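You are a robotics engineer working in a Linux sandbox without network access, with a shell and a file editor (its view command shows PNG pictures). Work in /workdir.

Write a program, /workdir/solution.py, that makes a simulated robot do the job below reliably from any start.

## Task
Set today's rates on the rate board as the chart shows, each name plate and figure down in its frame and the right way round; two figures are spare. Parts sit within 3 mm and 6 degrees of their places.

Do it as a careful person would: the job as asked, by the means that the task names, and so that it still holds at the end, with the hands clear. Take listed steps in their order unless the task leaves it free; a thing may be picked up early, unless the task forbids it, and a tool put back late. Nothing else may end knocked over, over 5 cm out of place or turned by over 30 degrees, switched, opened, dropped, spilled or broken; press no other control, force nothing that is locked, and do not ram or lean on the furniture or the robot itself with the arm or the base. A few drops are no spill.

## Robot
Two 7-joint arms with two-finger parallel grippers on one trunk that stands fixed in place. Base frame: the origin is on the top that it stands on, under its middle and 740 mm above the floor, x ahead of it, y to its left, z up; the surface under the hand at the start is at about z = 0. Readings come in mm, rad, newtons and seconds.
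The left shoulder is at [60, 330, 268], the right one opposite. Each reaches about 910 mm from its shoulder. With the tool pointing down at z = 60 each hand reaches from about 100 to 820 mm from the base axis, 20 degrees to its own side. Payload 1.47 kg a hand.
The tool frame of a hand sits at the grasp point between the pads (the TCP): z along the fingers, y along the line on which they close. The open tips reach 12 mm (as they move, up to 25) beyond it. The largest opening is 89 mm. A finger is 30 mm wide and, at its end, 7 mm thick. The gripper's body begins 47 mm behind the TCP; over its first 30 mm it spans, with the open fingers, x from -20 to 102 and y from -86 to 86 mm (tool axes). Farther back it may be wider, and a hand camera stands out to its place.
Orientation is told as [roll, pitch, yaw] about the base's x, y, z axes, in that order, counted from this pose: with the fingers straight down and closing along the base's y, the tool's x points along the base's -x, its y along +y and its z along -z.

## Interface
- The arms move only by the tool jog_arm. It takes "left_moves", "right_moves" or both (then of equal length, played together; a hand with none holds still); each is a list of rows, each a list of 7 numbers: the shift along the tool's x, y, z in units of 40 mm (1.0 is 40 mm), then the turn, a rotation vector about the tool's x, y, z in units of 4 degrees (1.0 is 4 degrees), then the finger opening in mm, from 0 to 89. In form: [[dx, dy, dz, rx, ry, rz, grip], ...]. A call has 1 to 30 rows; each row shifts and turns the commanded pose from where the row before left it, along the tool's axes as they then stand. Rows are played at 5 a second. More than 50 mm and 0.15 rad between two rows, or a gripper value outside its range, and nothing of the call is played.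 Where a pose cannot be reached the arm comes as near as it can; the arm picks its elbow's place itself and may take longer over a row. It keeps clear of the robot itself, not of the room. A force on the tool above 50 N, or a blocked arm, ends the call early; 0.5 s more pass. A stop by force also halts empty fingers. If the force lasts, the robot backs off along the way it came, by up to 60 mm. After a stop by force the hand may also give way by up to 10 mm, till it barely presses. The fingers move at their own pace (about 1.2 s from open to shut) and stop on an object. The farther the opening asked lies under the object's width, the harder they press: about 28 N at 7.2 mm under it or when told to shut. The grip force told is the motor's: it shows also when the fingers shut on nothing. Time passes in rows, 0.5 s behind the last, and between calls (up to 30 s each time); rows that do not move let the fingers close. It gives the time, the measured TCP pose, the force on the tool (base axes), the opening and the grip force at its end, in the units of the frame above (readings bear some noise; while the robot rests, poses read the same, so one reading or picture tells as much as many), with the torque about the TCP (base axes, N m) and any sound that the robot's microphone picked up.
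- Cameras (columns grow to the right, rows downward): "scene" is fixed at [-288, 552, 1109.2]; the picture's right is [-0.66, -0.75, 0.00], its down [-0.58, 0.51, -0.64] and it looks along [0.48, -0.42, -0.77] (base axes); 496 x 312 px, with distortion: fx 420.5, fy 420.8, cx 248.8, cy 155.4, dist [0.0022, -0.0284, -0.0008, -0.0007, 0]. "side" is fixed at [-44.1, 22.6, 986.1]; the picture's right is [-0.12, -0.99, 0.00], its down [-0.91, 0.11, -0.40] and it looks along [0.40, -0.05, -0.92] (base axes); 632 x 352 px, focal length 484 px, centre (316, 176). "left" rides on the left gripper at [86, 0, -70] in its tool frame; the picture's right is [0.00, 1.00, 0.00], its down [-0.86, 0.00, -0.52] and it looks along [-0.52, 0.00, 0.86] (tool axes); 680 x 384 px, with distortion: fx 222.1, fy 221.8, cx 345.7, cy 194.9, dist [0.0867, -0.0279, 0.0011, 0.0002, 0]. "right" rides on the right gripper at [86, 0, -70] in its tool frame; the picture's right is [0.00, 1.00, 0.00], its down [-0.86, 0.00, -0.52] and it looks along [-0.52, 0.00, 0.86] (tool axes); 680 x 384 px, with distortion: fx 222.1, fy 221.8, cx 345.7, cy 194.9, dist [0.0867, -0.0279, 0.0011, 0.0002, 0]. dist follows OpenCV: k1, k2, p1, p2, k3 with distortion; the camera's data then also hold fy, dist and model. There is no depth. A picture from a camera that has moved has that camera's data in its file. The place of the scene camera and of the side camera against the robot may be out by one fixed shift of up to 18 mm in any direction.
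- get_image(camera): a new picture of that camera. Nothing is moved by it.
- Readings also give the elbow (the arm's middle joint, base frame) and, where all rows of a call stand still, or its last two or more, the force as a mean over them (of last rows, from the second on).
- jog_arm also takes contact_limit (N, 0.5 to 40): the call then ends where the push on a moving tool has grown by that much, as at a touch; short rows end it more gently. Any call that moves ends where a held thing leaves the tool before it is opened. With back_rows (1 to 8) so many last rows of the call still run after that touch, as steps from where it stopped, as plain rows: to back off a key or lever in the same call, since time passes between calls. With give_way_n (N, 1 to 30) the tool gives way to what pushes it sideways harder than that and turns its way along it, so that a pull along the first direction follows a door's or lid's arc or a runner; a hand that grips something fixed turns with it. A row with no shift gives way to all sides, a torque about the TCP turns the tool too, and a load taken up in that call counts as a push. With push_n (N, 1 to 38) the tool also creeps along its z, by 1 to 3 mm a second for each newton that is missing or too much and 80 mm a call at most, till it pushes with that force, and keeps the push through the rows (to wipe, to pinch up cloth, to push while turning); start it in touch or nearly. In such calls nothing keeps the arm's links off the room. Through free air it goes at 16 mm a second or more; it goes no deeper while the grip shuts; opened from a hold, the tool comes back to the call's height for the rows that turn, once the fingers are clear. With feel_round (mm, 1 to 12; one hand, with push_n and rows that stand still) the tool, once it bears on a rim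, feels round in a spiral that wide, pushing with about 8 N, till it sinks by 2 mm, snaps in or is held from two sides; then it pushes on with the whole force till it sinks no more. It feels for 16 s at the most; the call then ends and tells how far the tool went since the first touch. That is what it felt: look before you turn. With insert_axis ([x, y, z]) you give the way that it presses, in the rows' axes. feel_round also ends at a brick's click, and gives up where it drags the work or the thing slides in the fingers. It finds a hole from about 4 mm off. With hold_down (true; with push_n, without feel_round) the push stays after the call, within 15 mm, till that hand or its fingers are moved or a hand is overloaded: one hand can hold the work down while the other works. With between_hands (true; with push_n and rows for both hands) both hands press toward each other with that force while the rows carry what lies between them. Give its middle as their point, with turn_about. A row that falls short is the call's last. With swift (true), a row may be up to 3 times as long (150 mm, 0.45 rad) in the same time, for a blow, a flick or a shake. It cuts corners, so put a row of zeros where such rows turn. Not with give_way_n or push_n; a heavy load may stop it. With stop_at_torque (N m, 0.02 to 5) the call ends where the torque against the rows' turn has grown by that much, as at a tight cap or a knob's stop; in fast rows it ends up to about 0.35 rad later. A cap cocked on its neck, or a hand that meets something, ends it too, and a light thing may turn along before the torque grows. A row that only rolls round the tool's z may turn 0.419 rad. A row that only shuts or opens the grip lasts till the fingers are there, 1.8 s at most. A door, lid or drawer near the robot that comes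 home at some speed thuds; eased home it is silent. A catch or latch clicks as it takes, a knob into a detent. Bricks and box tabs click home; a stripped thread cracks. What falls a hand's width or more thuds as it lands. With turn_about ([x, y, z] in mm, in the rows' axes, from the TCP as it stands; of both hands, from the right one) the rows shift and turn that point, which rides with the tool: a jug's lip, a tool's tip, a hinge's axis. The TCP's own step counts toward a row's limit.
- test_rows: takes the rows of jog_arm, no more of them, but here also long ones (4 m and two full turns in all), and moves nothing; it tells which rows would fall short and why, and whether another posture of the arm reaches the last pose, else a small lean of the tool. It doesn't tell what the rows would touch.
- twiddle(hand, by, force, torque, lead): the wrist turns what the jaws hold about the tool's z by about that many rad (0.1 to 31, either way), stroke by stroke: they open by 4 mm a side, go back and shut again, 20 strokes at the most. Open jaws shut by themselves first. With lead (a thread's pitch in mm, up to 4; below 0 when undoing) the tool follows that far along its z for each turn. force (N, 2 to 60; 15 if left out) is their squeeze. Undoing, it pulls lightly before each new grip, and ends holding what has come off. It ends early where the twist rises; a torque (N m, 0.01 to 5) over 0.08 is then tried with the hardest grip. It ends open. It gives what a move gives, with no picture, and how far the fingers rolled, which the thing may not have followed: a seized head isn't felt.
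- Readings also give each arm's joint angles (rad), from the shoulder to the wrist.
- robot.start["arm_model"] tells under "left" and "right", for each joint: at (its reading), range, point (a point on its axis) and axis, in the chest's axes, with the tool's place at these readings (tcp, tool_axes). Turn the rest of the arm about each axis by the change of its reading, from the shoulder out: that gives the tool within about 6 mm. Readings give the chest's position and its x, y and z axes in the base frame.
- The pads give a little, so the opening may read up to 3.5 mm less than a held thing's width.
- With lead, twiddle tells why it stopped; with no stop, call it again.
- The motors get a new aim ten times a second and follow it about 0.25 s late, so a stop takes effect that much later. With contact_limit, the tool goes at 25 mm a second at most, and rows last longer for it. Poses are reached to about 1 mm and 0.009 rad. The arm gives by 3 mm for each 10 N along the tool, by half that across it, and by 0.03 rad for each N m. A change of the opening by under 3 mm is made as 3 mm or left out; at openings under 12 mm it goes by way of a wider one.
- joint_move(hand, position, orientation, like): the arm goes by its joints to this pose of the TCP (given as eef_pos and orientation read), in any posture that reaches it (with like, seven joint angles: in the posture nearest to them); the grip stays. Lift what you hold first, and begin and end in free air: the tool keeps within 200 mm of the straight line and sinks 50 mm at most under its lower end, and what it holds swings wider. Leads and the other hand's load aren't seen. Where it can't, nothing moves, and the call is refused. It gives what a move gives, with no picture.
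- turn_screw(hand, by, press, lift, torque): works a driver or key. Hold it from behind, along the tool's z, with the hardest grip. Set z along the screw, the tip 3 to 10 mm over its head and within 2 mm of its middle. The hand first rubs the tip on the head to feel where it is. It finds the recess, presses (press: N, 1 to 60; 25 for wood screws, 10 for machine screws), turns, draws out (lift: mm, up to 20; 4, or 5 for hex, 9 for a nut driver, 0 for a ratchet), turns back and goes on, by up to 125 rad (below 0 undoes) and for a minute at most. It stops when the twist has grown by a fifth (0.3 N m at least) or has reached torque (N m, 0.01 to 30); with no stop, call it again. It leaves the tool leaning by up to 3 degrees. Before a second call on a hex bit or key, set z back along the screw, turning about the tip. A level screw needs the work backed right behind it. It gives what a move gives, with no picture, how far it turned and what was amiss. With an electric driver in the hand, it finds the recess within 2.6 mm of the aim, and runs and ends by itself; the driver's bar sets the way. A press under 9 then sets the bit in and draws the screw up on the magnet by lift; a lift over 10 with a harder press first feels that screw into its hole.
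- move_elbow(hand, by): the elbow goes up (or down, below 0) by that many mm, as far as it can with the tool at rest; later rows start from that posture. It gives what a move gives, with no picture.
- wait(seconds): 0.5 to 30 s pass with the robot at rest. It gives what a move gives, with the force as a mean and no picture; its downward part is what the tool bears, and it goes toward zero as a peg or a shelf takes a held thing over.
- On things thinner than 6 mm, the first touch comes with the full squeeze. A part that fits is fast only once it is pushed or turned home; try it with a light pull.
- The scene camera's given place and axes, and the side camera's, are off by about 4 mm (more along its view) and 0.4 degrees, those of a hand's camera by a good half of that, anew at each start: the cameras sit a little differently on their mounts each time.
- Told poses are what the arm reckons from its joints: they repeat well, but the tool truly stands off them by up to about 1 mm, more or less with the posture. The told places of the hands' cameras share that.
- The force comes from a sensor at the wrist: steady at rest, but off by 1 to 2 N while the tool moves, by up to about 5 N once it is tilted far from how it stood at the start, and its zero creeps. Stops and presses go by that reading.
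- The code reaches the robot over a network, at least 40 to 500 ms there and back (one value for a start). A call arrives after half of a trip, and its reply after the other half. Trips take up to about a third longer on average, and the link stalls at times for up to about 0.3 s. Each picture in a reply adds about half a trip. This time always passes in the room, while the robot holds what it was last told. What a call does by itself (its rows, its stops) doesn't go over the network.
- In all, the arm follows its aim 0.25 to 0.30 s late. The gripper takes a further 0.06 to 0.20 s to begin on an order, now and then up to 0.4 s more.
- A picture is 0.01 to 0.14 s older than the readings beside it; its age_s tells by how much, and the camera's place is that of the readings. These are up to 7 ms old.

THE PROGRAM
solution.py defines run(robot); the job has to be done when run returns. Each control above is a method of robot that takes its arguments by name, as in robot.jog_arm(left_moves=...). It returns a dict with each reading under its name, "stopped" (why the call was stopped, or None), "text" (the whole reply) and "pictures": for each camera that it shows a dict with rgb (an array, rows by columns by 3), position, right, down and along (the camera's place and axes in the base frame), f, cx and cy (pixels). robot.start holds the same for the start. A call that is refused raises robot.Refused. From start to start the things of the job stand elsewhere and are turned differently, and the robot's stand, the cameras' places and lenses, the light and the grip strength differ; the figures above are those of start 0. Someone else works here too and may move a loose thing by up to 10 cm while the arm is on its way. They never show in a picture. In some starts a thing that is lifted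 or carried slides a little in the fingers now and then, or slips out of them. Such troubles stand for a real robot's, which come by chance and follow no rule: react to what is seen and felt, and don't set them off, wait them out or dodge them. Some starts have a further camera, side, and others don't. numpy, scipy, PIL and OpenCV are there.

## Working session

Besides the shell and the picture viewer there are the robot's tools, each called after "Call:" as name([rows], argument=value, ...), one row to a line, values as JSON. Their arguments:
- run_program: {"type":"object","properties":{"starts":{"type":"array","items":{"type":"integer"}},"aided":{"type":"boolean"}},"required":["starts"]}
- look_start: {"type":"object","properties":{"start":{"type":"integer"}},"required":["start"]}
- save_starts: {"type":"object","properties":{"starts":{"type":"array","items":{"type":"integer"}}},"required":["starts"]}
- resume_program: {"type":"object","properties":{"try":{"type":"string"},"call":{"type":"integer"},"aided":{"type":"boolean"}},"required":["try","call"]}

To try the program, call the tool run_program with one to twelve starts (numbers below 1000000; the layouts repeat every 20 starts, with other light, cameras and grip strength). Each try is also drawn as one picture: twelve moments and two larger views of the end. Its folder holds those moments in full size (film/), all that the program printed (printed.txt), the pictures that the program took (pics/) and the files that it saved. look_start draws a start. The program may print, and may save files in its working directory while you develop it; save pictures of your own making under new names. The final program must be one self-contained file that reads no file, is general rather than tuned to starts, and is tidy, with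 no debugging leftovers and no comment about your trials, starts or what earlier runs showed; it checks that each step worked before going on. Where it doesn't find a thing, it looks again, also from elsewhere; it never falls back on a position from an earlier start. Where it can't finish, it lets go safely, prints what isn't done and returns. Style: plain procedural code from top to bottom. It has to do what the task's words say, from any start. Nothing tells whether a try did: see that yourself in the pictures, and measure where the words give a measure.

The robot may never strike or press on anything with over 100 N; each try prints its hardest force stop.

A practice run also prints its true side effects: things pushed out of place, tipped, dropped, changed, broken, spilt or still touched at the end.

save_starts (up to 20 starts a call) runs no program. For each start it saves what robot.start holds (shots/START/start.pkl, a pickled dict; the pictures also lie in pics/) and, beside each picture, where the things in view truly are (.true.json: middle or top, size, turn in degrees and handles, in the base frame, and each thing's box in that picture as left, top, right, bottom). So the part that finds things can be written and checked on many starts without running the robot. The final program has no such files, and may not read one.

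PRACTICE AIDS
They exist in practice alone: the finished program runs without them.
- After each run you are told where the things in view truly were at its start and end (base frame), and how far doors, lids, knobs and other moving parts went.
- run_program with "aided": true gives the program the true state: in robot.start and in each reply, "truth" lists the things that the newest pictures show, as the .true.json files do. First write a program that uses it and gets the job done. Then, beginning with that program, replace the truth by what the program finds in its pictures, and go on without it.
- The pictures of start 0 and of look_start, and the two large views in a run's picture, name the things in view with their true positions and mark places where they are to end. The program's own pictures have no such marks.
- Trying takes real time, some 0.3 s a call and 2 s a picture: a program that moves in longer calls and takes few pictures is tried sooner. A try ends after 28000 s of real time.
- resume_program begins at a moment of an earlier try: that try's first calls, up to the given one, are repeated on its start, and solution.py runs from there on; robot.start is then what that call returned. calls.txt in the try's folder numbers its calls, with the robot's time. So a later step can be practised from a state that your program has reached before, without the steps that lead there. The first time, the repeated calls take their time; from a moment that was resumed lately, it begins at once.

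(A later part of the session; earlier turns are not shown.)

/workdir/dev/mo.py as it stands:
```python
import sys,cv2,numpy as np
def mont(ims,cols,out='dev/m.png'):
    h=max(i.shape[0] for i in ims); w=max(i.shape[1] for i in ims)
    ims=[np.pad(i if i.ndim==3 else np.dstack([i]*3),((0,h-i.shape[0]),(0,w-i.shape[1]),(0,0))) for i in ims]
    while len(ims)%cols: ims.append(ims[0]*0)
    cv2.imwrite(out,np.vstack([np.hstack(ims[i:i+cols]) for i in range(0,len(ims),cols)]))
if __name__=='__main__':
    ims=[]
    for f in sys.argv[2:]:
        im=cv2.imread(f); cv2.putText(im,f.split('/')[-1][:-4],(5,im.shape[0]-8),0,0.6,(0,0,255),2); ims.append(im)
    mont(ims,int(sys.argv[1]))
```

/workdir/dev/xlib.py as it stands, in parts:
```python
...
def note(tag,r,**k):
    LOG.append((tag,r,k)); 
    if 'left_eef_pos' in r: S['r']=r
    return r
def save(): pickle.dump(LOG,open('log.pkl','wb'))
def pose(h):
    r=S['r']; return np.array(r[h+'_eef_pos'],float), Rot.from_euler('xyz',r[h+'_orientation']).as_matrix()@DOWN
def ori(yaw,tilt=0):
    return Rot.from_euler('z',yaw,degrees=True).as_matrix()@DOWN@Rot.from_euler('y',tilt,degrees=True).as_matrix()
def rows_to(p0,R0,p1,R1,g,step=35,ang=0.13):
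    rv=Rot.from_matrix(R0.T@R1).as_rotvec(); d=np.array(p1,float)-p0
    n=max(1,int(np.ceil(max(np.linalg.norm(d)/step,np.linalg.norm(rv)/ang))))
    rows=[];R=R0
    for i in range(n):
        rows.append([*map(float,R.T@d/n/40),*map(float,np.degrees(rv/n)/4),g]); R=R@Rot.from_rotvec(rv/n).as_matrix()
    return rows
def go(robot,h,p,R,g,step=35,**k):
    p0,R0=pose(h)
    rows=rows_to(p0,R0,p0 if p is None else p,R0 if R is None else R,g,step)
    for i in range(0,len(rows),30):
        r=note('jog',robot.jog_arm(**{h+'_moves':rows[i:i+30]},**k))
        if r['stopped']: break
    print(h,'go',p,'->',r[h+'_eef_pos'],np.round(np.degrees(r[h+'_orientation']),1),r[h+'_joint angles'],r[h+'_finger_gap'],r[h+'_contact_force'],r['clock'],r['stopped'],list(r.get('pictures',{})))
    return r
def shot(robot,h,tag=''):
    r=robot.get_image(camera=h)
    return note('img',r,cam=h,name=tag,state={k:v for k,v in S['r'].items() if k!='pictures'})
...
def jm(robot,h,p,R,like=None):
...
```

View /workdir/dev/m.png

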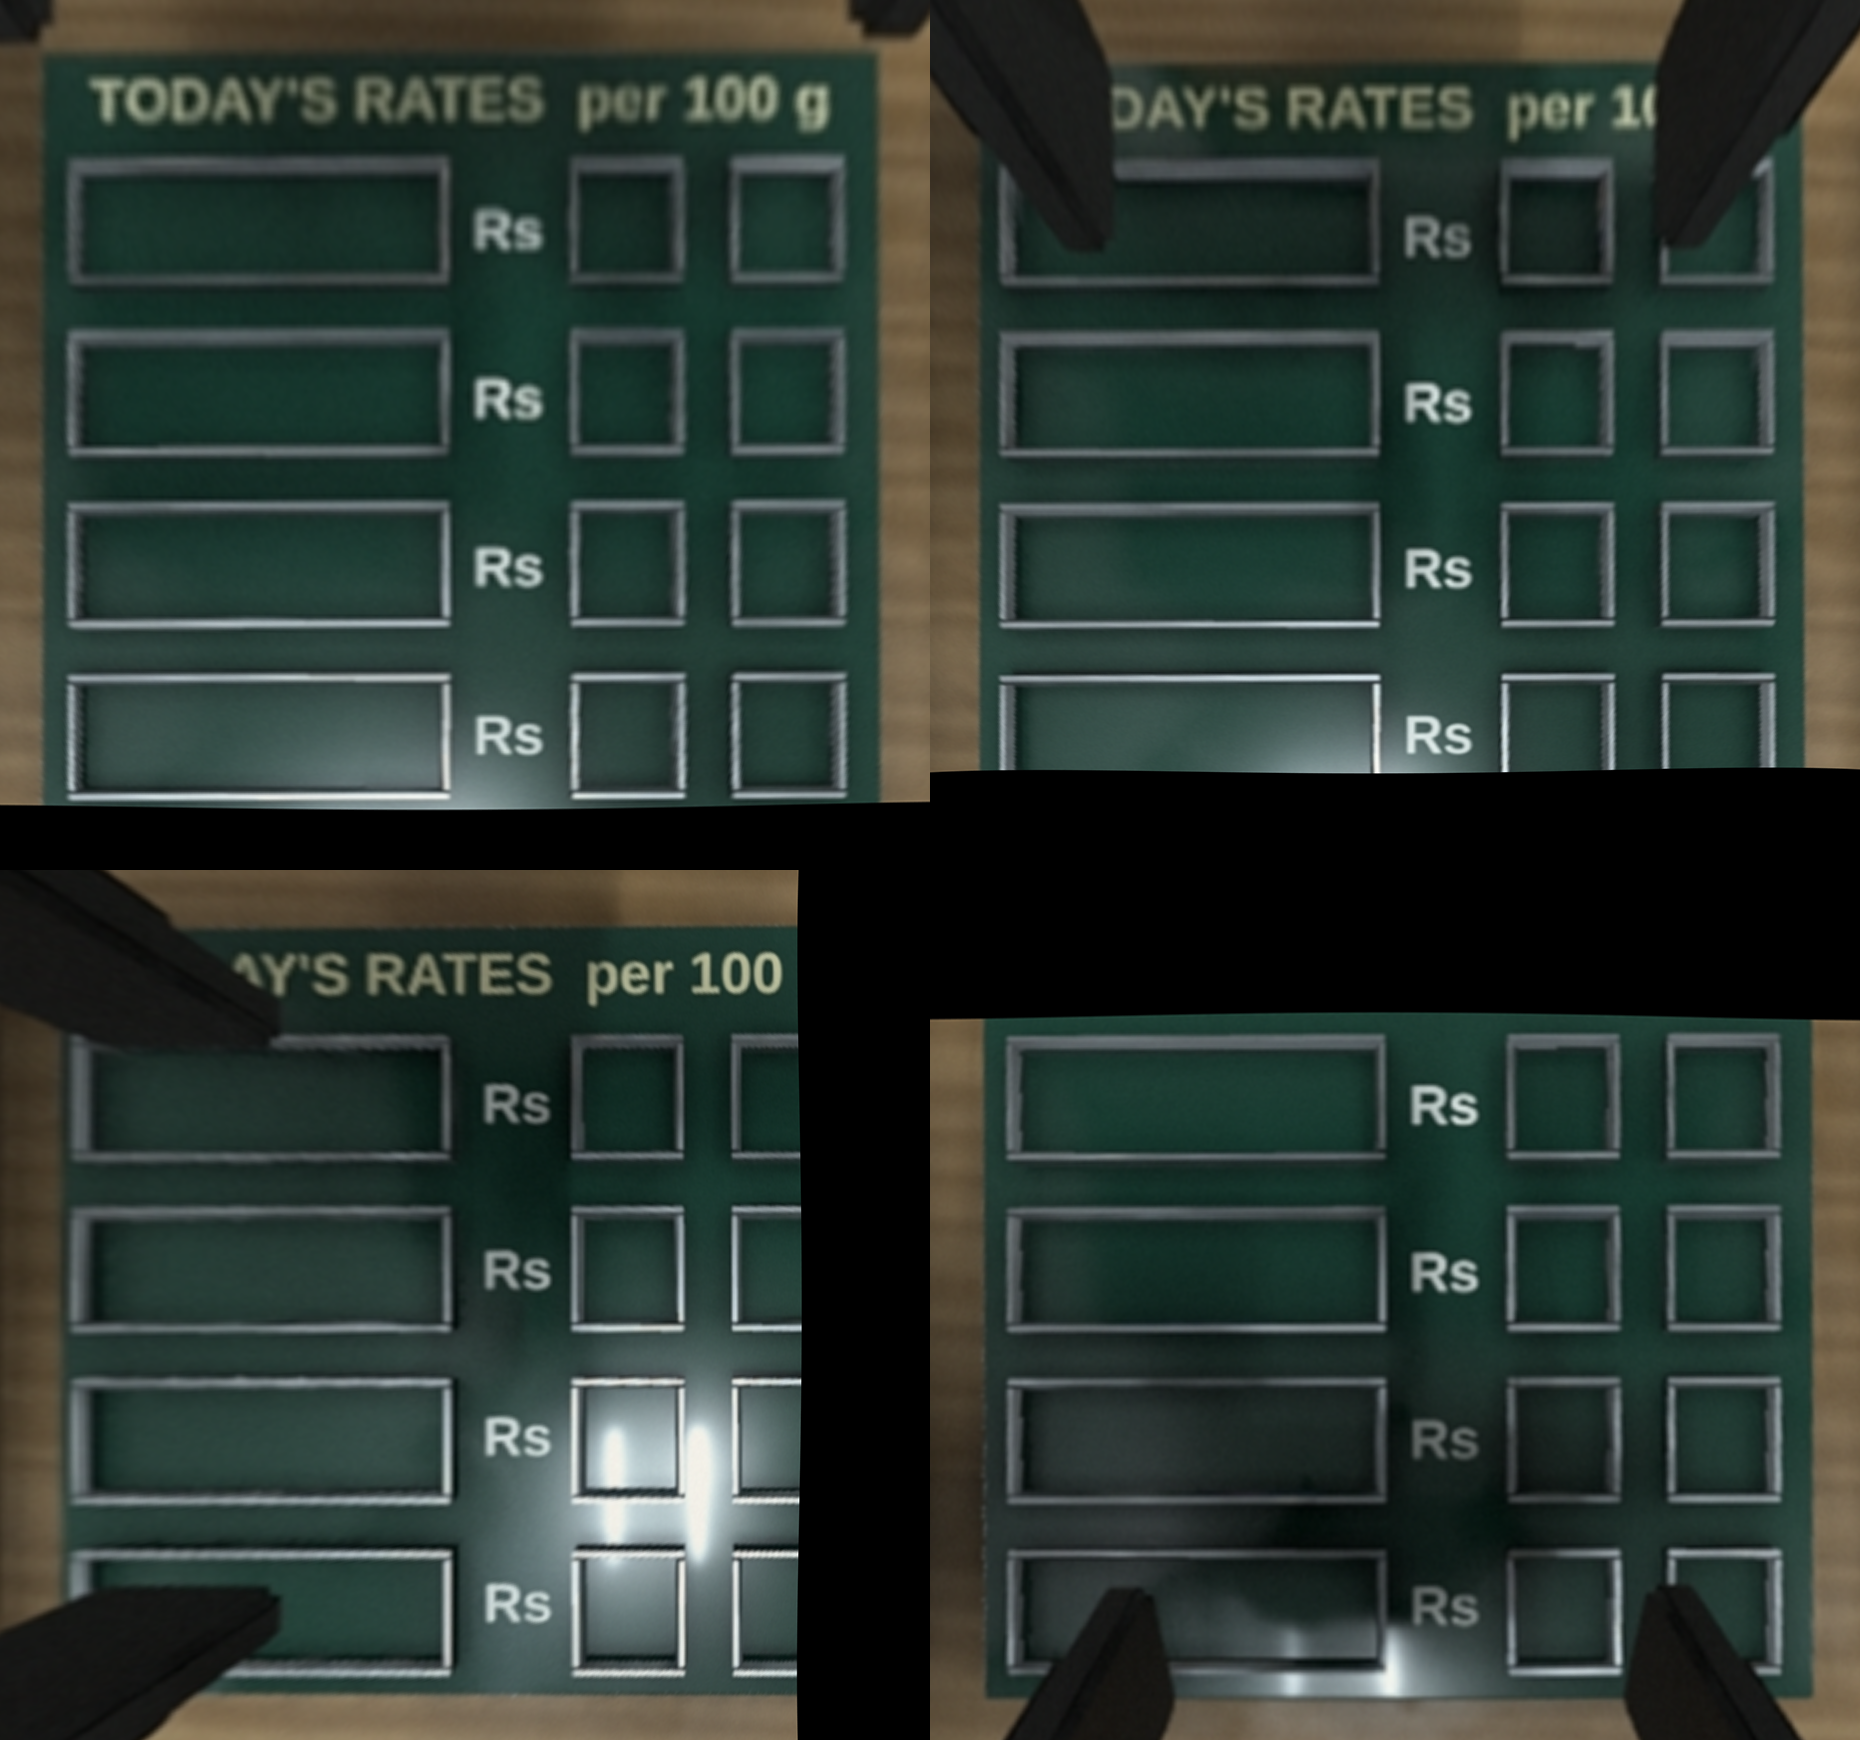

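```bash
cd /workdir; cat > dev/x1.py <<'E'
def run(robot):
    note('start',robot.start)
    try:
        jm(robot,'right',[380,-300,280],ori(180)); shot(robot,'right','tiles')
        jm(robot,'right',[300,-265,200],ori(180)); shot(robot,'right','tiles')
        jm(robot,'right',[300,-265,200],ori(90)); shot(robot,'right','tiles')
        jm(robot,'right',[300,-265,200],ori(-90)); shot(robot,'right','tiles')
        jm(robot,'right',[280,-300,100],ori(180)); shot(robot,'right','tiles')
        p0,R0=pose('right')
        for p,yaws in [([173,-312,30],[188,143,233]),([120,-192,30],[200,246,290]),([196,-327,30],[180]),([210,-327,30],[180]),([225,-327,30],[180,90]),([246,-327,30],[180,90,270])]:
          for yaw in yaws:
            for t in (0,-10,-20,-30):
                r=robot.test_rows(right_moves=rows_to(p0,R0,p,ori(yaw,t),45,step=15)); print(p,yaw,t,r['text'])
                if 'would fall' not in r['text']: break
        go(robot,'right',[490,-300,100],ori(180),89)
        for g in (89,60,45,34,28,0):
            go(robot,'right',[500,-300,40],ori(180),g); robot.wait(seconds=1.2)
            shot(robot,'right','g%d'%g)
            go(robot,'right',[500,-300,5],ori(180),g,step=2,contact_limit=4)
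            r=note('w',robot.wait(seconds=0.5)); print(r['right_eef_pos'],r['right_contact_force'])
            go(robot,'right',[500,-300,40],ori(180),g)
    finally: save()
E
cat dev/xlib.py dev/x1.py > solution.py
```

```text
(no output)
```

Call:
run_program(starts=[0], aided=true)

```text
start 0: the program ran to its end; ended at 85 s after 76 calls; force stops 0; side effects: none; picture: runs/003_start0/film.png
truly, at the start (base frame, mm): rate board middle [333.0, 30.0, 11.0], turned -90.0 degrees; roasted gram plate middle [304.0, 302.0, 13.0], turned -88.0 degrees; ratlami sev plate middle [246.0, 309.0, 13.0], turned -92.0 degrees; aloo sev plate middle [420.0, 303.0, 13.0], turned -89.0 degrees; gathiya plate middle [362.0, 307.0, 13.0], turned -91.0 degrees; figure one tile middle [362.0, -265.0, 13.0], turned -88.0 degrees; figure six tile middle [246.0, -327.0, 13.0], turned -83.0 degrees; figure two tile middle [420.0, -203.0, 13.0], turned -85.0 degrees; figure seven tile middle [173.0, -312.0, 9.0], turned -172.0 degrees; figure two tile middle [304.0, -327.0, 13.0], turned -94.0 degrees; figure four tile middle [420.0, -265.0, 13.0], turned -83.0 degrees; figure three tile middle [304.0, -203.0, 13.0], turned -99.0 degrees; figure five tile middle [362.0, -327.0, 13.0], turned -84.0 degrees; rate chart middle [628.0, 30.0, 132.0], turned -90.0 degrees; figure eight tile middle [304.0, -265.0, 13.0], turned -85.0 degrees; figure tray middle [333.0, -265.0, 7.0], turned -90.0 degrees
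truly, at the end (base frame, mm): rate board middle [333.0, 30.0, 11.0], turned -90.0 degrees; roasted gram plate middle [304.0, 302.0, 13.0], turned -88.0 degrees; ratlami sev plate middle [246.0, 309.0, 13.0], turned -92.0 degrees; aloo sev plate middle [420.0, 303.0, 13.0], turned -89.0 degrees; gathiya plate middle [362.0, 307.0, 13.0], turned -91.0 degrees; figure one tile middle [362.0, -265.0, 13.0], turned -88.0 degrees; figure six tile middle [246.0, -327.0, 13.0], turned -83.0 degrees; figure two tile middle [420.0, -203.0, 13.0], turned -85.0 degrees; figure seven tile middle [173.0, -312.0, 9.0], turned -172.0 degrees; figure two tile middle [304.0, -327.0, 13.0], turned -94.0 degrees; figure four tile middle [420.0, -265.0, 13.0], turned -83.0 degrees; figure three tile middle [304.0, -203.0, 13.0], turned -99.0 degrees; figure five tile middle [362.0, -327.0, 13.0], turned -84.0 degrees; figure tray middle [333.0, -265.0, 7.0], turned -90.0 degrees; figure eight tile middle [304.0, -265.0, 13.0], turned -85.0 degrees; rate chart middle [628.0, 30.0, 132.0], turned -90.0 degrees
1, 0.291, -0.023, 2.349, 0.016, 0.504, 0.056] 44.8 [-0.3, 0.1, 0.7] 55.2 stopped in row 11 (right hand): the force on the tool changed by as much as was asked; the commanded pose now lies on the row's line, as far along as the tool got []
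[501.0, -299.9, 23.6] [-0.2, 0.0, 0.3]
right go [500, -300, 40] -> [499.7, -300.1, 39.5] [   0.3    0.2 -180. ] [0.098, 0.243, -0.028, 2.36, 0.003, 0.538, 0.068] 44.8 [0.2, 0.1, 0.1] 57.6 None []
right go [500, -300, 40] -> [499.8, -300.3, 40.4] [-4.0e-01  1.0e-01  1.8e+02] [0.087, 0.241, -0.021, 2.358, 0.024, 0.541, 0.045] 34.0 [-0.2, 0.0, 0.1] 59.1 None []
right go [500, -300, 5] -> [499.8, -300.1, 24.7] [-1.0e-01 -3.0e-01  1.8e+02] [0.093, 0.286, -0.024, 2.353, 0.017, 0.508, 0.054] 34.0 [-0.5, 0.1, 0.8] 64.5 stopped in row 10 (right hand): the force on the tool changed by as much as was asked; the commanded pose now lies on the row's line, as far along as the tool got []
[499.9, -300.1, 24.7] [-0.3, -0.1, 0.5]
right go [500, -300, 40] -> [499.8, -299.5, 39.5] [ 3.0e-01  1.0e-01 -1.8e+02] [0.099, 0.243, -0.03, 2.358, 0.003, 0.539, 0.068] 34.0 [0.1, 0.1, 0.0] 66.8 None []
right go [500, -300, 40] -> [500.1, -300.2, 40.5] [-1.0e-01  4.0e-01  1.8e+02] [0.094, 0.239, -0.026, 2.361, 0.014, 0.534, 0.056] 28.0 [-0.1, 0.1, 0.0] 68.4 None []
right go [500, -300, 5] -> [499.8, -300.5, 24.9] [-1.0e-01 -2.0e-01  1.8e+02] [0.093, 0.284, -0.024, 2.354, 0.017, 0.508, 0.054] 28.0 [-0.7, 0.0, 1.1] 73.6 stopped in row 10 (right hand): the force on the tool changed by as much as was asked; the commanded pose now lies on the row's line, as far along as the tool got []
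[500.0, -300.5, 24.9] [-0.1, 0.0, 0.6]
right go [500, -300, 40] -> [499.7, -300.3, 40.2] [-1.0e-01  5.0e-01 -1.8e+02] [0.094, 0.239, -0.026, 2.363, 0.014, 0.532, 0.056] 28.0 [-0.1, -0.1, 0.0] 76.0 None []
right go [500, -300, 40] -> [500.0, -300.1, 39.8] [ 1.0e-01 -5.0e-01  1.8e+02] [0.096, 0.248, -0.026, 2.346, 0.009, 0.557, 0.063] 0.0 [0.0, 0.2, 0.0] 77.6 None []
right go [500, -300, 5] -> [500.3, -299.7, 24.1] [1.0e-01 2.0e-01 1.8e+02] [0.096, 0.284, -0.026, 2.358, 0.012, 0.496, 0.061] 0.0 [-0.2, 0.2, 0.4] 83.0 stopped in row 11 (right hand): the force on the tool changed by as much as was asked; the commanded pose now lies on the row's line, as far along as the tool got []
[500.3, -299.7, 24.1] [0.0, 0.3, 0.2]
right go [500, -300, 40] -> [499.0, -300.1, 39.8] [-3.0e-01 -1.0e-01  1.8e+02] [0.091, 0.243, -0.023, 2.356, 0.019, 0.546, 0.052] 0.0 [0.0, 0.0, -0.1] 85.3 None []
```

```bash
cd /workdir; d=$(ls -d runs/* | tail -1); head -42 $d/printed.txt | sed 's/right hand would fall short: row [0-9, ]*//' | cut -c1-260; python3 dev/mo.py 2 $(ls $d/pics/*right.png | sed -n '2,6p;10p')
```

```text
right jm [380, -300, 280] -> [379.6, -300.0, 279.7] [0.0, 0.2, 180.0] [0.09, -0.54, -0.0, 2.39, -0.0, 1.29, 0.09] [0.087, -0.543, 0.005, 2.391, 0.002, 1.29, 0.093] 3.8 None
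right jm [300, -265, 200] -> [299.8, -264.3, 199.7] [0.1, 0.2, 179.8] [0.26, -0.8, -0.0, 2.77, -0.0, 1.17, 0.26] [0.257, -0.799, 0.012, 2.775, 0.007, 1.162, 0.265] 5.7 None
right jm [300, -265, 200] -> [300.0, -264.6, 199.7] [0.0, 0.2, 89.8] [0.26, -0.8, -0.0, 2.77, -0.0, 1.17, 1.84] [0.258, -0.796, 0.009, 2.772, 0.003, 1.164, 1.838] 8.9 None
right jm [300, -265, 200] -> [300.1, -264.6, 200.1] [0.0, 0.2, -90.2] [0.26, -0.8, -0.0, 2.77, -0.0, 1.17, -1.31] [0.281, -0.798, -0.016, 2.772, -0.009, 1.166, -1.293] 13.9 None
right jm [280, -300, 100] -> [280.1, -300.1, 99.3] [0.0, 0.0, -180.0] [0.14, -0.74, -0.0, 3.05, -0.0, 0.84, 0.14] [0.131, -0.742, 0.005, 3.051, 0.005, 0.833, 0.131] 17.0 None
[173, -312, 30] 188 0 (row 6: joint 2, 4 at its end (1 is at the shoulder); short by 16.0 mm and 0.017 rad; no clear posture reaches the last pose from here; it does with the tool turned by [-0.035, 0.262, 0.0] rad about the base axes)
[173, -312, 30] 188 -10 (row 8: the arm would meet the robot's body; short by 13.0 mm and 0.017 rad; another posture of the arm reaches the last pose)
[173, -312, 30] 188 -20 every row is in reach
[173, -312, 30] 143 0 (row 6: joint 2, 4 at its end (1 is at the shoulder); short by 16.0 mm and 0.07 rad; no clear posture reaches the last pose from here)
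[173, -312, 30] 143 -10 (row 7: joint 4 at its end (1 is at the shoulder); short by 6.0 mm and 0.035 rad; no clear posture reaches the last pose from here)
[173, -312, 30] 143 -20 (row 9: the arm would meet the robot's body; short by 14.0 mm and 0.087 rad; no clear posture reaches the last pose from here)
[173, -312, 30] 143 -30 (row 9: the arm would meet the robot's body; short by 14.0 mm and 0.087 rad; no clear posture reaches the last pose from here)
[173, -312, 30] 233 0 (row 6: joint 2, 4 at its end (1 is at the shoulder); short by 16.0 mm and 0.105 rad; no clear posture reaches the last pose from here)
[173, -312, 30] 233 -10 (row 8: joint 2, 4 at its end (1 is at the shoulder); short by 14.0 mm and 0.105 rad; no clear posture reaches the last pose from here)
[173, -312, 30] 233 -20 (row 9: the arm would meet the robot's body; short by 10.0 mm and 0.07 rad; no clear posture reaches the last pose from here)
[173, -312, 30] 233 -30 (row 9: the arm would meet the robot's body; short by 12.0 mm and 0.087 rad; no clear posture reaches the last pose from here; it does with the tool turned by [0.279, 0.367, -0.262] rad about the base axes)
[120, -192, 30] 200 0 (row 8: joint 2, 4 at its end (1 is at the shoulder); short by 9.0 mm and 0.017 rad; another posture of the arm reaches the last pose)
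[120, -192, 30] 200 -10 every row is in reach
[120, -192, 30] 246 0 (row 8: joint 2, 4 at its end (1 is at the shoulder); short by 9.0 mm and 0.035 rad; another posture of the arm reaches the last pose)
[120, -192, 30] 246 -10 every row is in reach
[120, -192, 30] 290 0 (row 9: joint 2, 4 at its end (1 is at the shoulder); short by 15.0 mm and 0.122 rad; another posture of the arm reaches the last pose)
[120, -192, 30] 290 -10 every row is in reach
[196, -327, 30] 180 0 (row 6: joint 2, 4 at its end (1 is at the shoulder); short by 13.0 mm and 0.0 rad; another posture of the arm reaches the last pose)
[196, -327, 30] 180 -10 every row is in reach
[210, -327, 30] 180 0 (row 6: joint 2, 4 at its end (1 is at the shoulder); short by 13.0 mm and 0.0 rad; another posture of the arm reaches the last pose)
[210, -327, 30] 180 -10 every row is in reach
[225, -327, 30] 180 0 (row 7: joint 4 at its end (1 is at the shoulder); short by 12.0 mm and 0.0 rad; another posture of the arm reaches the last pose)
[225, -327, 30] 180 -10 every row is in reach
[225, -327, 30] 90 0 (row 12: joint 4 at its end (1 is at the shoulder); short by 4.0 mm and 0.052 rad; no clear posture reaches the last pose from here; it does with the tool turned by [-0.192, 0.192, 0.0] rad about the base axes)
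[225, -327, 30] 90 -10 (row 13: the arm would meet the robot's body; short by 7.0 mm and 0.122 rad; no clear posture reaches the last pose from here; it does with the tool turned by [-0.192, 0.175, 0.035] rad about the base axes)
[225, -327, 30] 90 -20 every row is in reach
[246, -327, 30] 180 0 every row is in reach
[246, -327, 30] 90 0 every row is in reach
[246, -327, 30] 270 0 every row is in reach
right go [490, -300, 100] -> [490.4, -300.3, 100.5] [-1.0e-01 -2.0e-01 -1.8e+02] [0.098, 0.073, -0.03, 2.356, 0.005, 0.716, 0.065] 88.8 [0.1, 0.1, 0.3] 28.5 None []
right go [500, -300, 40] -> [499.8, -299.5, 40.7] [ 3.0e-01  1.0e-01 -1.8e+02] [0.099, 0.241, -0.028, 2.356, 0.003, 0.543, 0.068] 88.8 [0.1, 0.0, 0.1] 29.9 None []
right go [500, -300, 5] -> [500.0, -299.8, 11.8] [-1.0e-01 -2.0e-01  1.8e+02] [0.091, 0.319, -0.021, 2.353, 0.017, 0.473, 0.056] 88.8 [-0.4, 0.1, 0.7] 36.4 stopped in row 16 (right hand): the force on the tool changed by as much as was asked; the commanded pos
[500.0, -299.8, 11.8] [-0.2, -0.1, 0.4]
right go [500, -300, 40] -> [499.4, -299.5, 39.6] [-1.0e-01  5.0e-01 -1.8e+02] [0.093, 0.239, -0.024, 2.365, 0.014, 0.531, 0.058] 88.8 [-0.2, -0.5, -0.3] 38.8 None []
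right go [500, -300, 40] -> [500.4, -300.4, 40.3] [-1.0e-01 -2.0e-01  1.8e+02] [0.091, 0.244, -0.024, 2.349, 0.014, 0.552, 0.056] 60.0 [0.0, 0.1, 0.0] 40.3 None []
right go [500, -300, 5] -> [500.6, -300.3, 21.1] [-1.0e-01 -2.0e-01  1.8e+02] [0.089, 0.297, -0.023, 2.349, 0.017, 0.497, 0.054] 60.0 [-0.3, 0.2, 0.4] 46.0 stopped in row 12 (right hand): the force on the tool changed by as much as was asked; the commanded pos
[500.8, -300.4, 21.1] [-0.1, 0.1, 0.1]
```

View /workdir/dev/m.png

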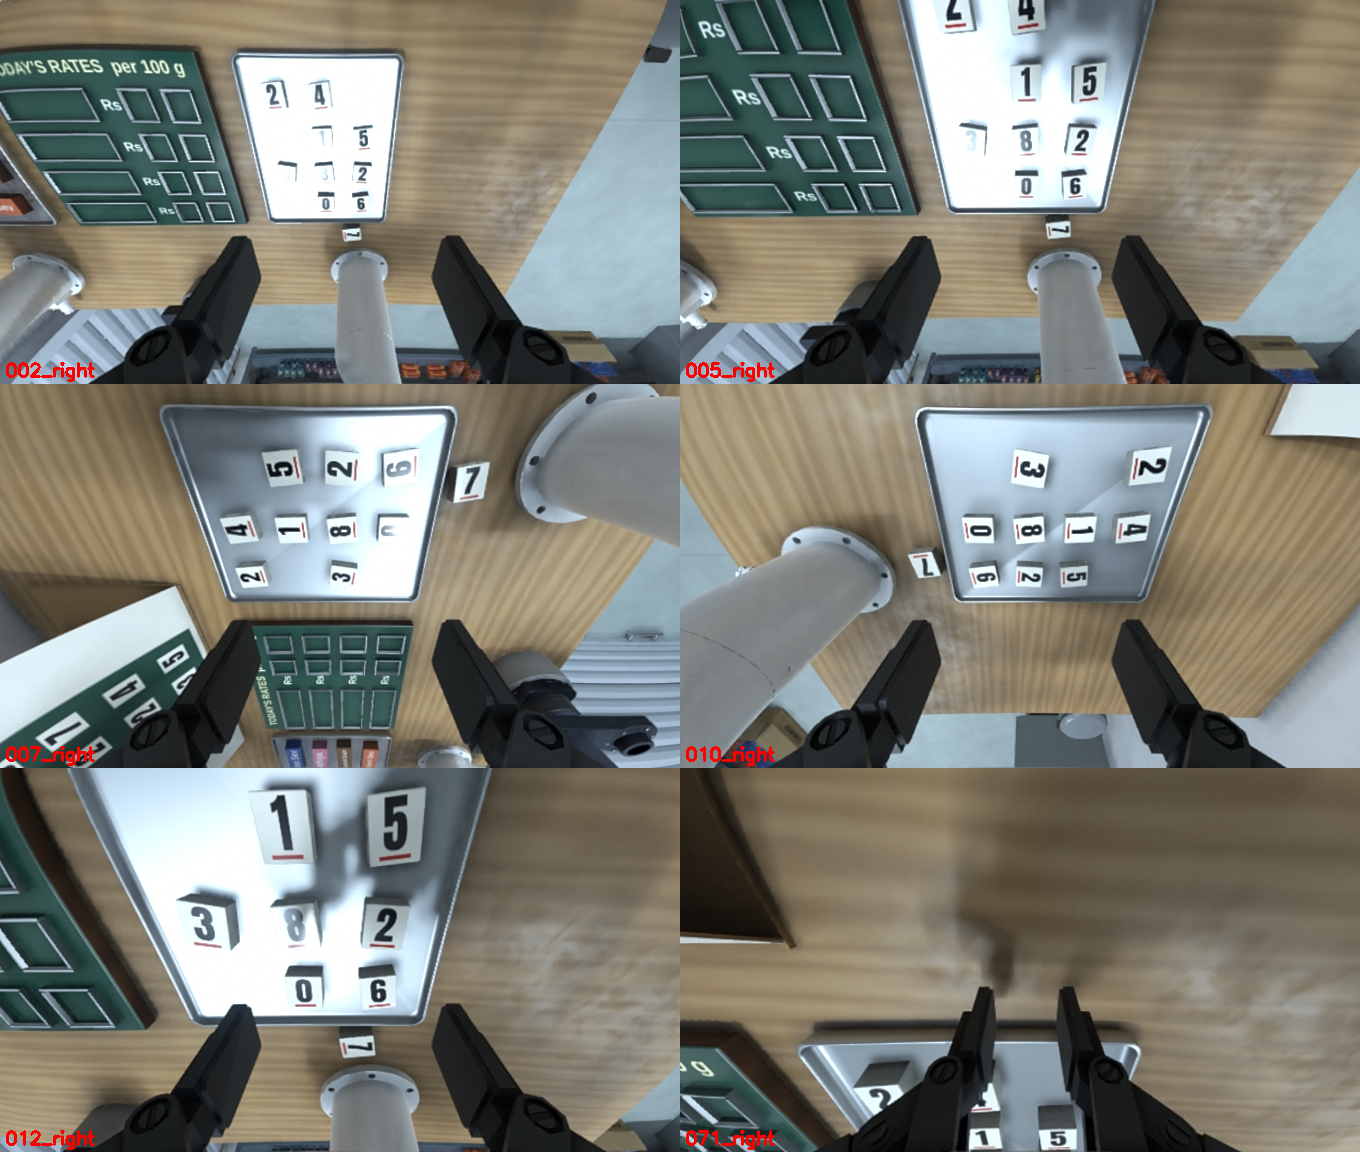

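```bash
cd /workdir; cat > dev/x2.py <<'E'
CMD={}
def rot(h,t): return ori(180+h,t)
def shoulder(h): return np.array([60.,330 if h=='left' else -330])
def polar(h,P):
    d=np.array(P[:2])-shoulder(h); return np.array([np.hypot(*d),np.arctan2(d[1],d[0]),*P[2:]])
def path(h,A,B,step=30,ang=7):
    a,b=polar(h,A),polar(h,B)
    L=np.linalg.norm([b[0]-a[0],max(a[0],b[0])*(b[1]-a[1]),b[2]-a[2]])
    n=max(1,int(np.ceil(max(L/step,np.hypot(*(b-a)[3:])/ang))))
    out=[]
    for i in range(1,n+1):
        c=a+(b-a)*i/n; out.append(np.array([*(shoulder(h)+c[0]*np.array([np.cos(c[1]),np.sin(c[1])])),*c[2:]]))
    return out
def rows_of(A,Ps,g):
    rows=[]
    for B in Ps:
        R=rot(*A[3:]); rows.append([*map(float,R.T@(B[:3]-A[:3])/40),*map(float,Rot.from_matrix(R.T@rot(*B[3:])).as_rotvec(degrees=True)/4),g]); A=B
    return rows
def mv(robot,h,B,g,step=30,**k):
    B=np.array(B,float); A=CMD[h]; rows=rows_of(A,path(h,A,B,step),g)
    for i in range(0,len(rows),30):
        r=note('jog',robot.jog_arm(**{h+'_moves':rows[i:i+30]},**k),cmd=B,hand=h)
        if r['stopped']: break
    p,R=pose(h); CMD[h]=B
    if r['stopped']:
        Ps=path(h,A,B,0.2,0.1); CMD[h]=min(Ps,key=lambda P:np.linalg.norm(P[:3]-p)+100*np.linalg.norm(rot(*P[3:])-R))
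    print(h,np.round(B,1).tolist(),'err',np.round(p-B[:3],1).tolist(),np.round(Rot.from_matrix(R@rot(*B[3:]).T).as_rotvec(degrees=True),1).tolist(),np.round(r[h+'_joint angles'],1).tolist(),r[h+'_finger_gap'],r[h+'_grip_force'],r[h+'_contact_force'][2],r['clock'],(r['stopped'] or '')[:110])
    return r
def jgo(robot,h,B):
    B=np.array(B,float); r=jm(robot,h,B[:3],rot(*B[3:])); CMD[h]=B
PARK={'left':[380,400,330,0,0],'right':[380,-400,330,0,0]}
def near(h,P,head):
    b=np.degrees(polar(h,P)[1]); return b+(head-b+180)%360-180
TR={}
def look(robot,h,tag):
    r=shot(robot,h,tag)
    names={t['name'] for t in r['truth']}
    for n in names: TR[n]=[t for t in r['truth'] if t['name']==n]
def run(robot):
    note('start',robot.start)
    for t in robot.start['truth']: TR.setdefault(t['name'],[]).append(t)
    try:
        bx,by,_=TR['rate board'][0]['centre']
        jgo(robot,'right',PARK['right'])
        jgo(robot,'left',[380,60,300,-180,-25]); look(robot,'left','chart')
        mv(robot,'left',[bx+140,by,230,-180,-30],89); look(robot,'left','chart2')
        mv(robot,'left',[300,60,260,-180,0],89); look(robot,'left','board')
        for h in ('left','right'):
            s=1 if h=='left' else -1
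            for P in ([bx-10,by,130,-180*s,0],[bx,by,130,-90*s,0],[bx-10,by,130,0,0],[bx,by,130,60*s,0]):
                mv(robot,h,P,89); look(robot,h,'cal')
            for P in ([bx-30,by+290*s,220,-90*s,0],[bx-30,by+290*s,220,0,10],[bx-30,by+290*s,220,90*s,0]):
                P[0]=max(P[0],290)
                mv(robot,h,P,89); look(robot,h,'survey')
            jgo(robot,h,PARK[h])
        for h,P in [('right',[189,340,36,-90,0]),('right',[189,340,36,90,0]),('right',[196,409,36,-80,0]),('right',[196,409,36,90,0]),('right',[196,359,36,90,0]),('left',[173,-312,32,8,0]),('left',[173,-312,32,45,0]),('left',[173,-312,32,-45,0]),('left',[175,-355,32,-31,0]),('left',[120,-192,32,5,0]),('left',[119,-132,32,18,0])]+[('left',[x,y,36,hd,t]) for x,y in ((189,340),(196,409),(196,309)) for hd in (90,-90) for t in (-20,20,30,40)]:
            P=np.array(P,float); U=P+[0,0,60,0,0]
            r=robot.test_rows(**{h+'_moves':rows_of(CMD[h],path(h,CMD[h],U,60,20)+[P],46)}); print(h,P,r['text'][:15],r['text'].split('(',1)[-1][:150])
        jobs=[('left',n+' plate',i,68.) for i,n in enumerate(['roasted gram','ratlami sev','aloo sev','gathiya'])]+[('right','figure %s tile'%n,i//2,[-54.5,-108][i%2]) for i,n in enumerate('one six two seven two four three five'.split())]
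        for h,name,row,col in jobs:
            look(robot,'scene','truth'); 
            t=[t for t in TR[name] if t['centre'][2]<20]
            if not t: print('none',name); continue
            t=t[0]; c=np.array(t['centre']); up=t['yaw']+90
            if polar(h,c)[0]<180: h='left' if h=='right' else 'right'
            if polar(h,c)[0]>710: continue
            B=TR['rate board'][0]; a=np.radians(B['yaw']+90); u=72-58*row
            S_=np.array([B['centre'][0]+u*np.cos(a)-col*np.sin(a),B['centre'][1]+u*np.sin(a)+col*np.cos(a),34+15])
            plan=None
            for k in ((-90,90) if 'plate' in name else (90,0,-90,180)):
                G=np.array([c[0],c[1],c[2]+9+15,near(h,c,up+k),0]); Q=np.array([*S_,near(h,S_,B['yaw']+90+k),0])
                Gu=G.copy();Gu[2]=80;Qu=Q.copy();Qu[2]=80
                r=robot.test_rows(**{h+'_moves':rows_of(CMD[h],path(h,CMD[h],Gu,100,30)+[G,Gu]+path(h,Gu,Qu,100,30)+[Q],46)})
                if 'fall short' not in r['text']: plan=1;break
            print('##',name,h,k,plan,t)
            if not plan: continue
            w=34 if k%180 else 30
            Lk=Gu.copy(); Lk[2]=100
            if polar(h,c)[0]>230 and polar(h,c)[0]<500: Lk[:3]-=rot(*G[3:])[:,0]*60
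            mv(robot,h,Lk,w+14); look(robot,h,'look:'+name)
            mv(robot,h,Gu-[0,0,15,0,0],w+14); look(robot,h,'pre:'+name)
            t2=min(TR[name],key=lambda t:np.linalg.norm(t['centre']-c))
            if np.linalg.norm(t2['centre']-c)>2: print('MOVED',t2); mv(robot,h,Gu,89); jgo(robot,h,PARK[h]); jobs.append((h,name,row,col)); continue
            mv(robot,h,G,w+14,step=5,contact_limit=6)
            mv(robot,h,CMD[h],w-9); look(robot,h,'grip:'+name)
            mv(robot,h,Gu,w-9,step=15); look(robot,h,'lift:'+name); print(TR[name])
            r=mv(robot,h,Qu,w-9,step=25); look(robot,h,'hover:'+name); print(TR[name])
            if r[h+'_finger_gap']>w-5:
                mv(robot,h,Q+[0,0,10,0,0],w-9,step=5,contact_limit=4); look(robot,h,'low:'+name)
                mv(robot,h,Q-[0,0,3,0,0],w-9,step=2,contact_limit=4)
            else: print('LOST'); Qu=CMD[h].copy()
            mv(robot,h,CMD[h],w+8)
            mv(robot,h,Qu,w+8,step=15); look(robot,h,'done:'+name); print(TR[name])
            mv(robot,h,Qu+[0,0,80,0,0],89)
            jgo(robot,h,PARK[h])
        for h in ('left','right'):
            s=1 if h=='left' else -1
            for P in ([bx-10,by,150,-180*s,0],[bx,by,150,-90*s,0],[bx-10,by,150,0,0]):
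                mv(robot,h,P,89); look(robot,h,'final')
            jgo(robot,h,PARK[h])
    finally: save()
E
cat dev/xlib.py dev/x2.py > solution.py
```

```text
(no output)
```

Call:
run_program(starts=[0], aided=true)

```text
start 0: the program ran to its end; ended at 437 s after 322 calls; force stops 0; side effects: none; picture: runs/004_start0/film.png
truly, at the start (base frame, mm): rate board middle [333.0, 30.0, 11.0], turned -90.0 degrees; roasted gram plate middle [304.0, 302.0, 13.0], turned -88.0 degrees; ratlami sev plate middle [246.0, 309.0, 13.0], turned -92.0 degrees; aloo sev plate middle [420.0, 303.0, 13.0], turned -89.0 degrees; gathiya plate middle [362.0, 307.0, 13.0], turned -91.0 degrees; figure one tile middle [362.0, -265.0, 13.0], turned -88.0 degrees; figure six tile middle [246.0, -327.0, 13.0], turned -83.0 degrees; figure two tile middle [420.0, -203.0, 13.0], turned -85.0 degrees; figure seven tile middle [173.0, -312.0, 9.0], turned -172.0 degrees; figure two tile middle [304.0, -327.0, 13.0], turned -94.0 degrees; figure four tile middle [420.0, -265.0, 13.0], turned -83.0 degrees; figure three tile middle [304.0, -203.0, 13.0], turned -99.0 degrees; figure five tile middle [362.0, -327.0, 13.0], turned -84.0 degrees; rate chart middle [628.0, 30.0, 132.0], turned -90.0 degrees; figure eight tile middle [304.0, -265.0, 13.0], turned -85.0 degrees; figure tray middle [333.0, -265.0, 7.0], turned -90.0 degrees
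truly, at the end (base frame, mm): rate board middle [333.0, 30.0, 11.0], turned -90.0 degrees; roasted gram plate middle [405.0, 97.0, 25.0], turned -90.0 degrees; ratlami sev plate middle [348.0, 97.0, 25.0], turned -90.0 degrees; aloo sev plate middle [289.0, 98.0, 25.0], turned -90.0 degrees; gathiya plate middle [231.0, 97.0, 25.0], turned -90.0 degrees; figure one tile middle [405.0, -26.0, 25.0], turned -90.0 degrees; figure six tile middle [405.0, -81.0, 25.0], turned -90.0 degrees; figure two tile middle [347.0, -25.0, 25.0], turned -90.0 degrees; figure seven tile middle [173.0, -312.0, 9.0], turned -172.0 degrees; figure two tile middle [289.0, -25.0, 25.0], turned -90.0 degrees; figure four tile middle [289.0, -78.0, 28.0], turned -89.0 degrees; figure three tile middle [232.0, -27.0, 25.0], turned -90.0 degrees; figure five tile middle [230.0, -80.0, 25.0], turned -90.0 degrees; name plate tray middle [333.0, 305.0, 7.0], turned -90.0 degrees; figure eight tile middle [304.0, -265.0, 13.0], turned -85.0 degrees; figure tray middle [333.0, -265.0, 7.0], turned -90.0 degrees
0.6, -0.3, 0.4, 2.8, 0.2, 0.6, -0.7] 34.0 22.7 -0.3 389.6 
[{'name': 'figure five tile', 'centre': [231.0, -78.0, 56.0], 'size': [30.0, 34.0, 18.0], 'yaw': -89.0, 'tilt': 0, 'foot_top_z': [47.0, 65.0]}]
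right [231.0, -78.0, 59.0, 90.0, 0.0] err [0.6, -0.1, -0.2] [-0.1, -0.0, 0.4] [0.6, -0.2, 0.4, 2.8, 0.2, 0.5, -0.7] 34.0 22.9 -0.4 391.9 
right [231.0, -78.0, 46.0, 90.0, 0.0] err [0.2, -0.5, 8.8] [-0.2, -0.0, 0.3] [0.6, -0.2, 0.4, 2.8, 0.2, 0.5, -0.7] 34.0 23.0 -0.1 394.0 stopped in row 4 (right hand): the force on the tool changed by as much as was asked; the commanded pose now l
right [231.0, -78.0, 54.8, 90.0, 0.0] err [0.5, -0.3, 0.2] [-0.1, 0.0, -0.2] [0.6, -0.2, 0.4, 2.8, 0.2, 0.5, -0.7] 42.0 0.1 -0.2 395.4 
right [231.0, -78.0, 80.0, 90.0, 0.0] err [0.1, -0.4, -0.1] [-0.1, -0.1, -0.1] [0.6, -0.3, 0.4, 2.8, 0.2, 0.6, -0.7] 42.0 0.0 -0.2 396.6 
[{'name': 'figure five tile', 'centre': [230.0, -80.0, 25.0], 'size': [30.0, 34.0, 18.0], 'yaw': -90.0, 'tilt': 0, 'foot_top_z': [16.0, 34.0]}]
right [231.0, -78.0, 160.0, 90.0, 0.0] err [0.1, 0.0, 0.4] [-0.2, -0.1, -0.2] [0.6, -0.5, 0.3, 2.7, 0.2, 0.9, -0.8] 88.8 0.2 -0.3 399.1 
right jm [ 380. -400.  330.] -> [380.3, -400.0, 329.8] [-0.2, -0.1, 179.9] [-0.22, -0.51, -0.0, 2.23, -0.0, 1.43, -0.22] [-0.211, -0.513, -0.005, 2.227, 0.002, 1.429, -0.215] 401.8 None
left [323.0, 30.0, 150.0, -180.0, 0.0] err [0.9, 0.2, 1.5] [-0.1, 0.0, 0.0] [0.6, -0.1, 0.2, 2.4, 0.0, 0.8, -2.3] 88.8 0.1 0.0 408.6 
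left [333.0, 30.0, 150.0, -90.0, 0.0] err [0.7, 0.2, 0.8] [-0.1, -0.0, 0.2] [0.5, -0.1, 0.3, 2.4, 0.0, 0.9, -0.8] 88.8 0.1 0.1 412.4 
left [323.0, 30.0, 150.0, 0.0, 0.0] err [1.4, 0.0, 0.8] [-0.1, -0.1, 0.0] [0.4, -0.1, 0.4, 2.4, 0.1, 0.8, 0.8] 88.4 0.1 0.0 416.3 
left jm [380. 400. 330.] -> [380.1, 400.8, 330.0] [0.0, 0.1, -180.0] [-0.22, -0.52, -0.0, 2.23, 0.0, 1.43, -0.22] [-0.209, -0.515, -0.005, 2.229, -0.002, 1.426, -0.215] 419.1 None
right [323.0, 30.0, 150.0, 180.0, 0.0] err [0.7, -0.5, 0.5] [0.1, -0.2, -0.2] [0.6, 0.0, 0.3, 2.3, -0.0, 0.9, -2.2] 88.8 0.0 -0.1 425.9 
right [333.0, 30.0, 150.0, 90.0, 0.0] err [0.7, 0.3, 0.5] [-0.3, 0.0, -0.3] [0.6, 0.0, 0.3, 2.2, -0.0, 0.9, -0.6] 88.8 0.0 -0.1 429.8 
right [323.0, 30.0, 150.0, 0.0, 0.0] err [0.2, -0.1, 0.8] [-0.2, -0.0, 0.1] [0.6, 0.0, 0.3, 2.3, -0.0, 0.9, 0.9] 88.8 0.0 -0.2 433.7 
right jm [ 380. -400.  330.] -> [380.4, -400.1, 330.0] [0.0, -0.1, 179.8] [-0.22, -0.51, -0.0, 2.23, -0.0, 1.43, -0.22] [-0.209, -0.511, -0.005, 2.227, -0.002, 1.428, -0.211] 437.2 None
```

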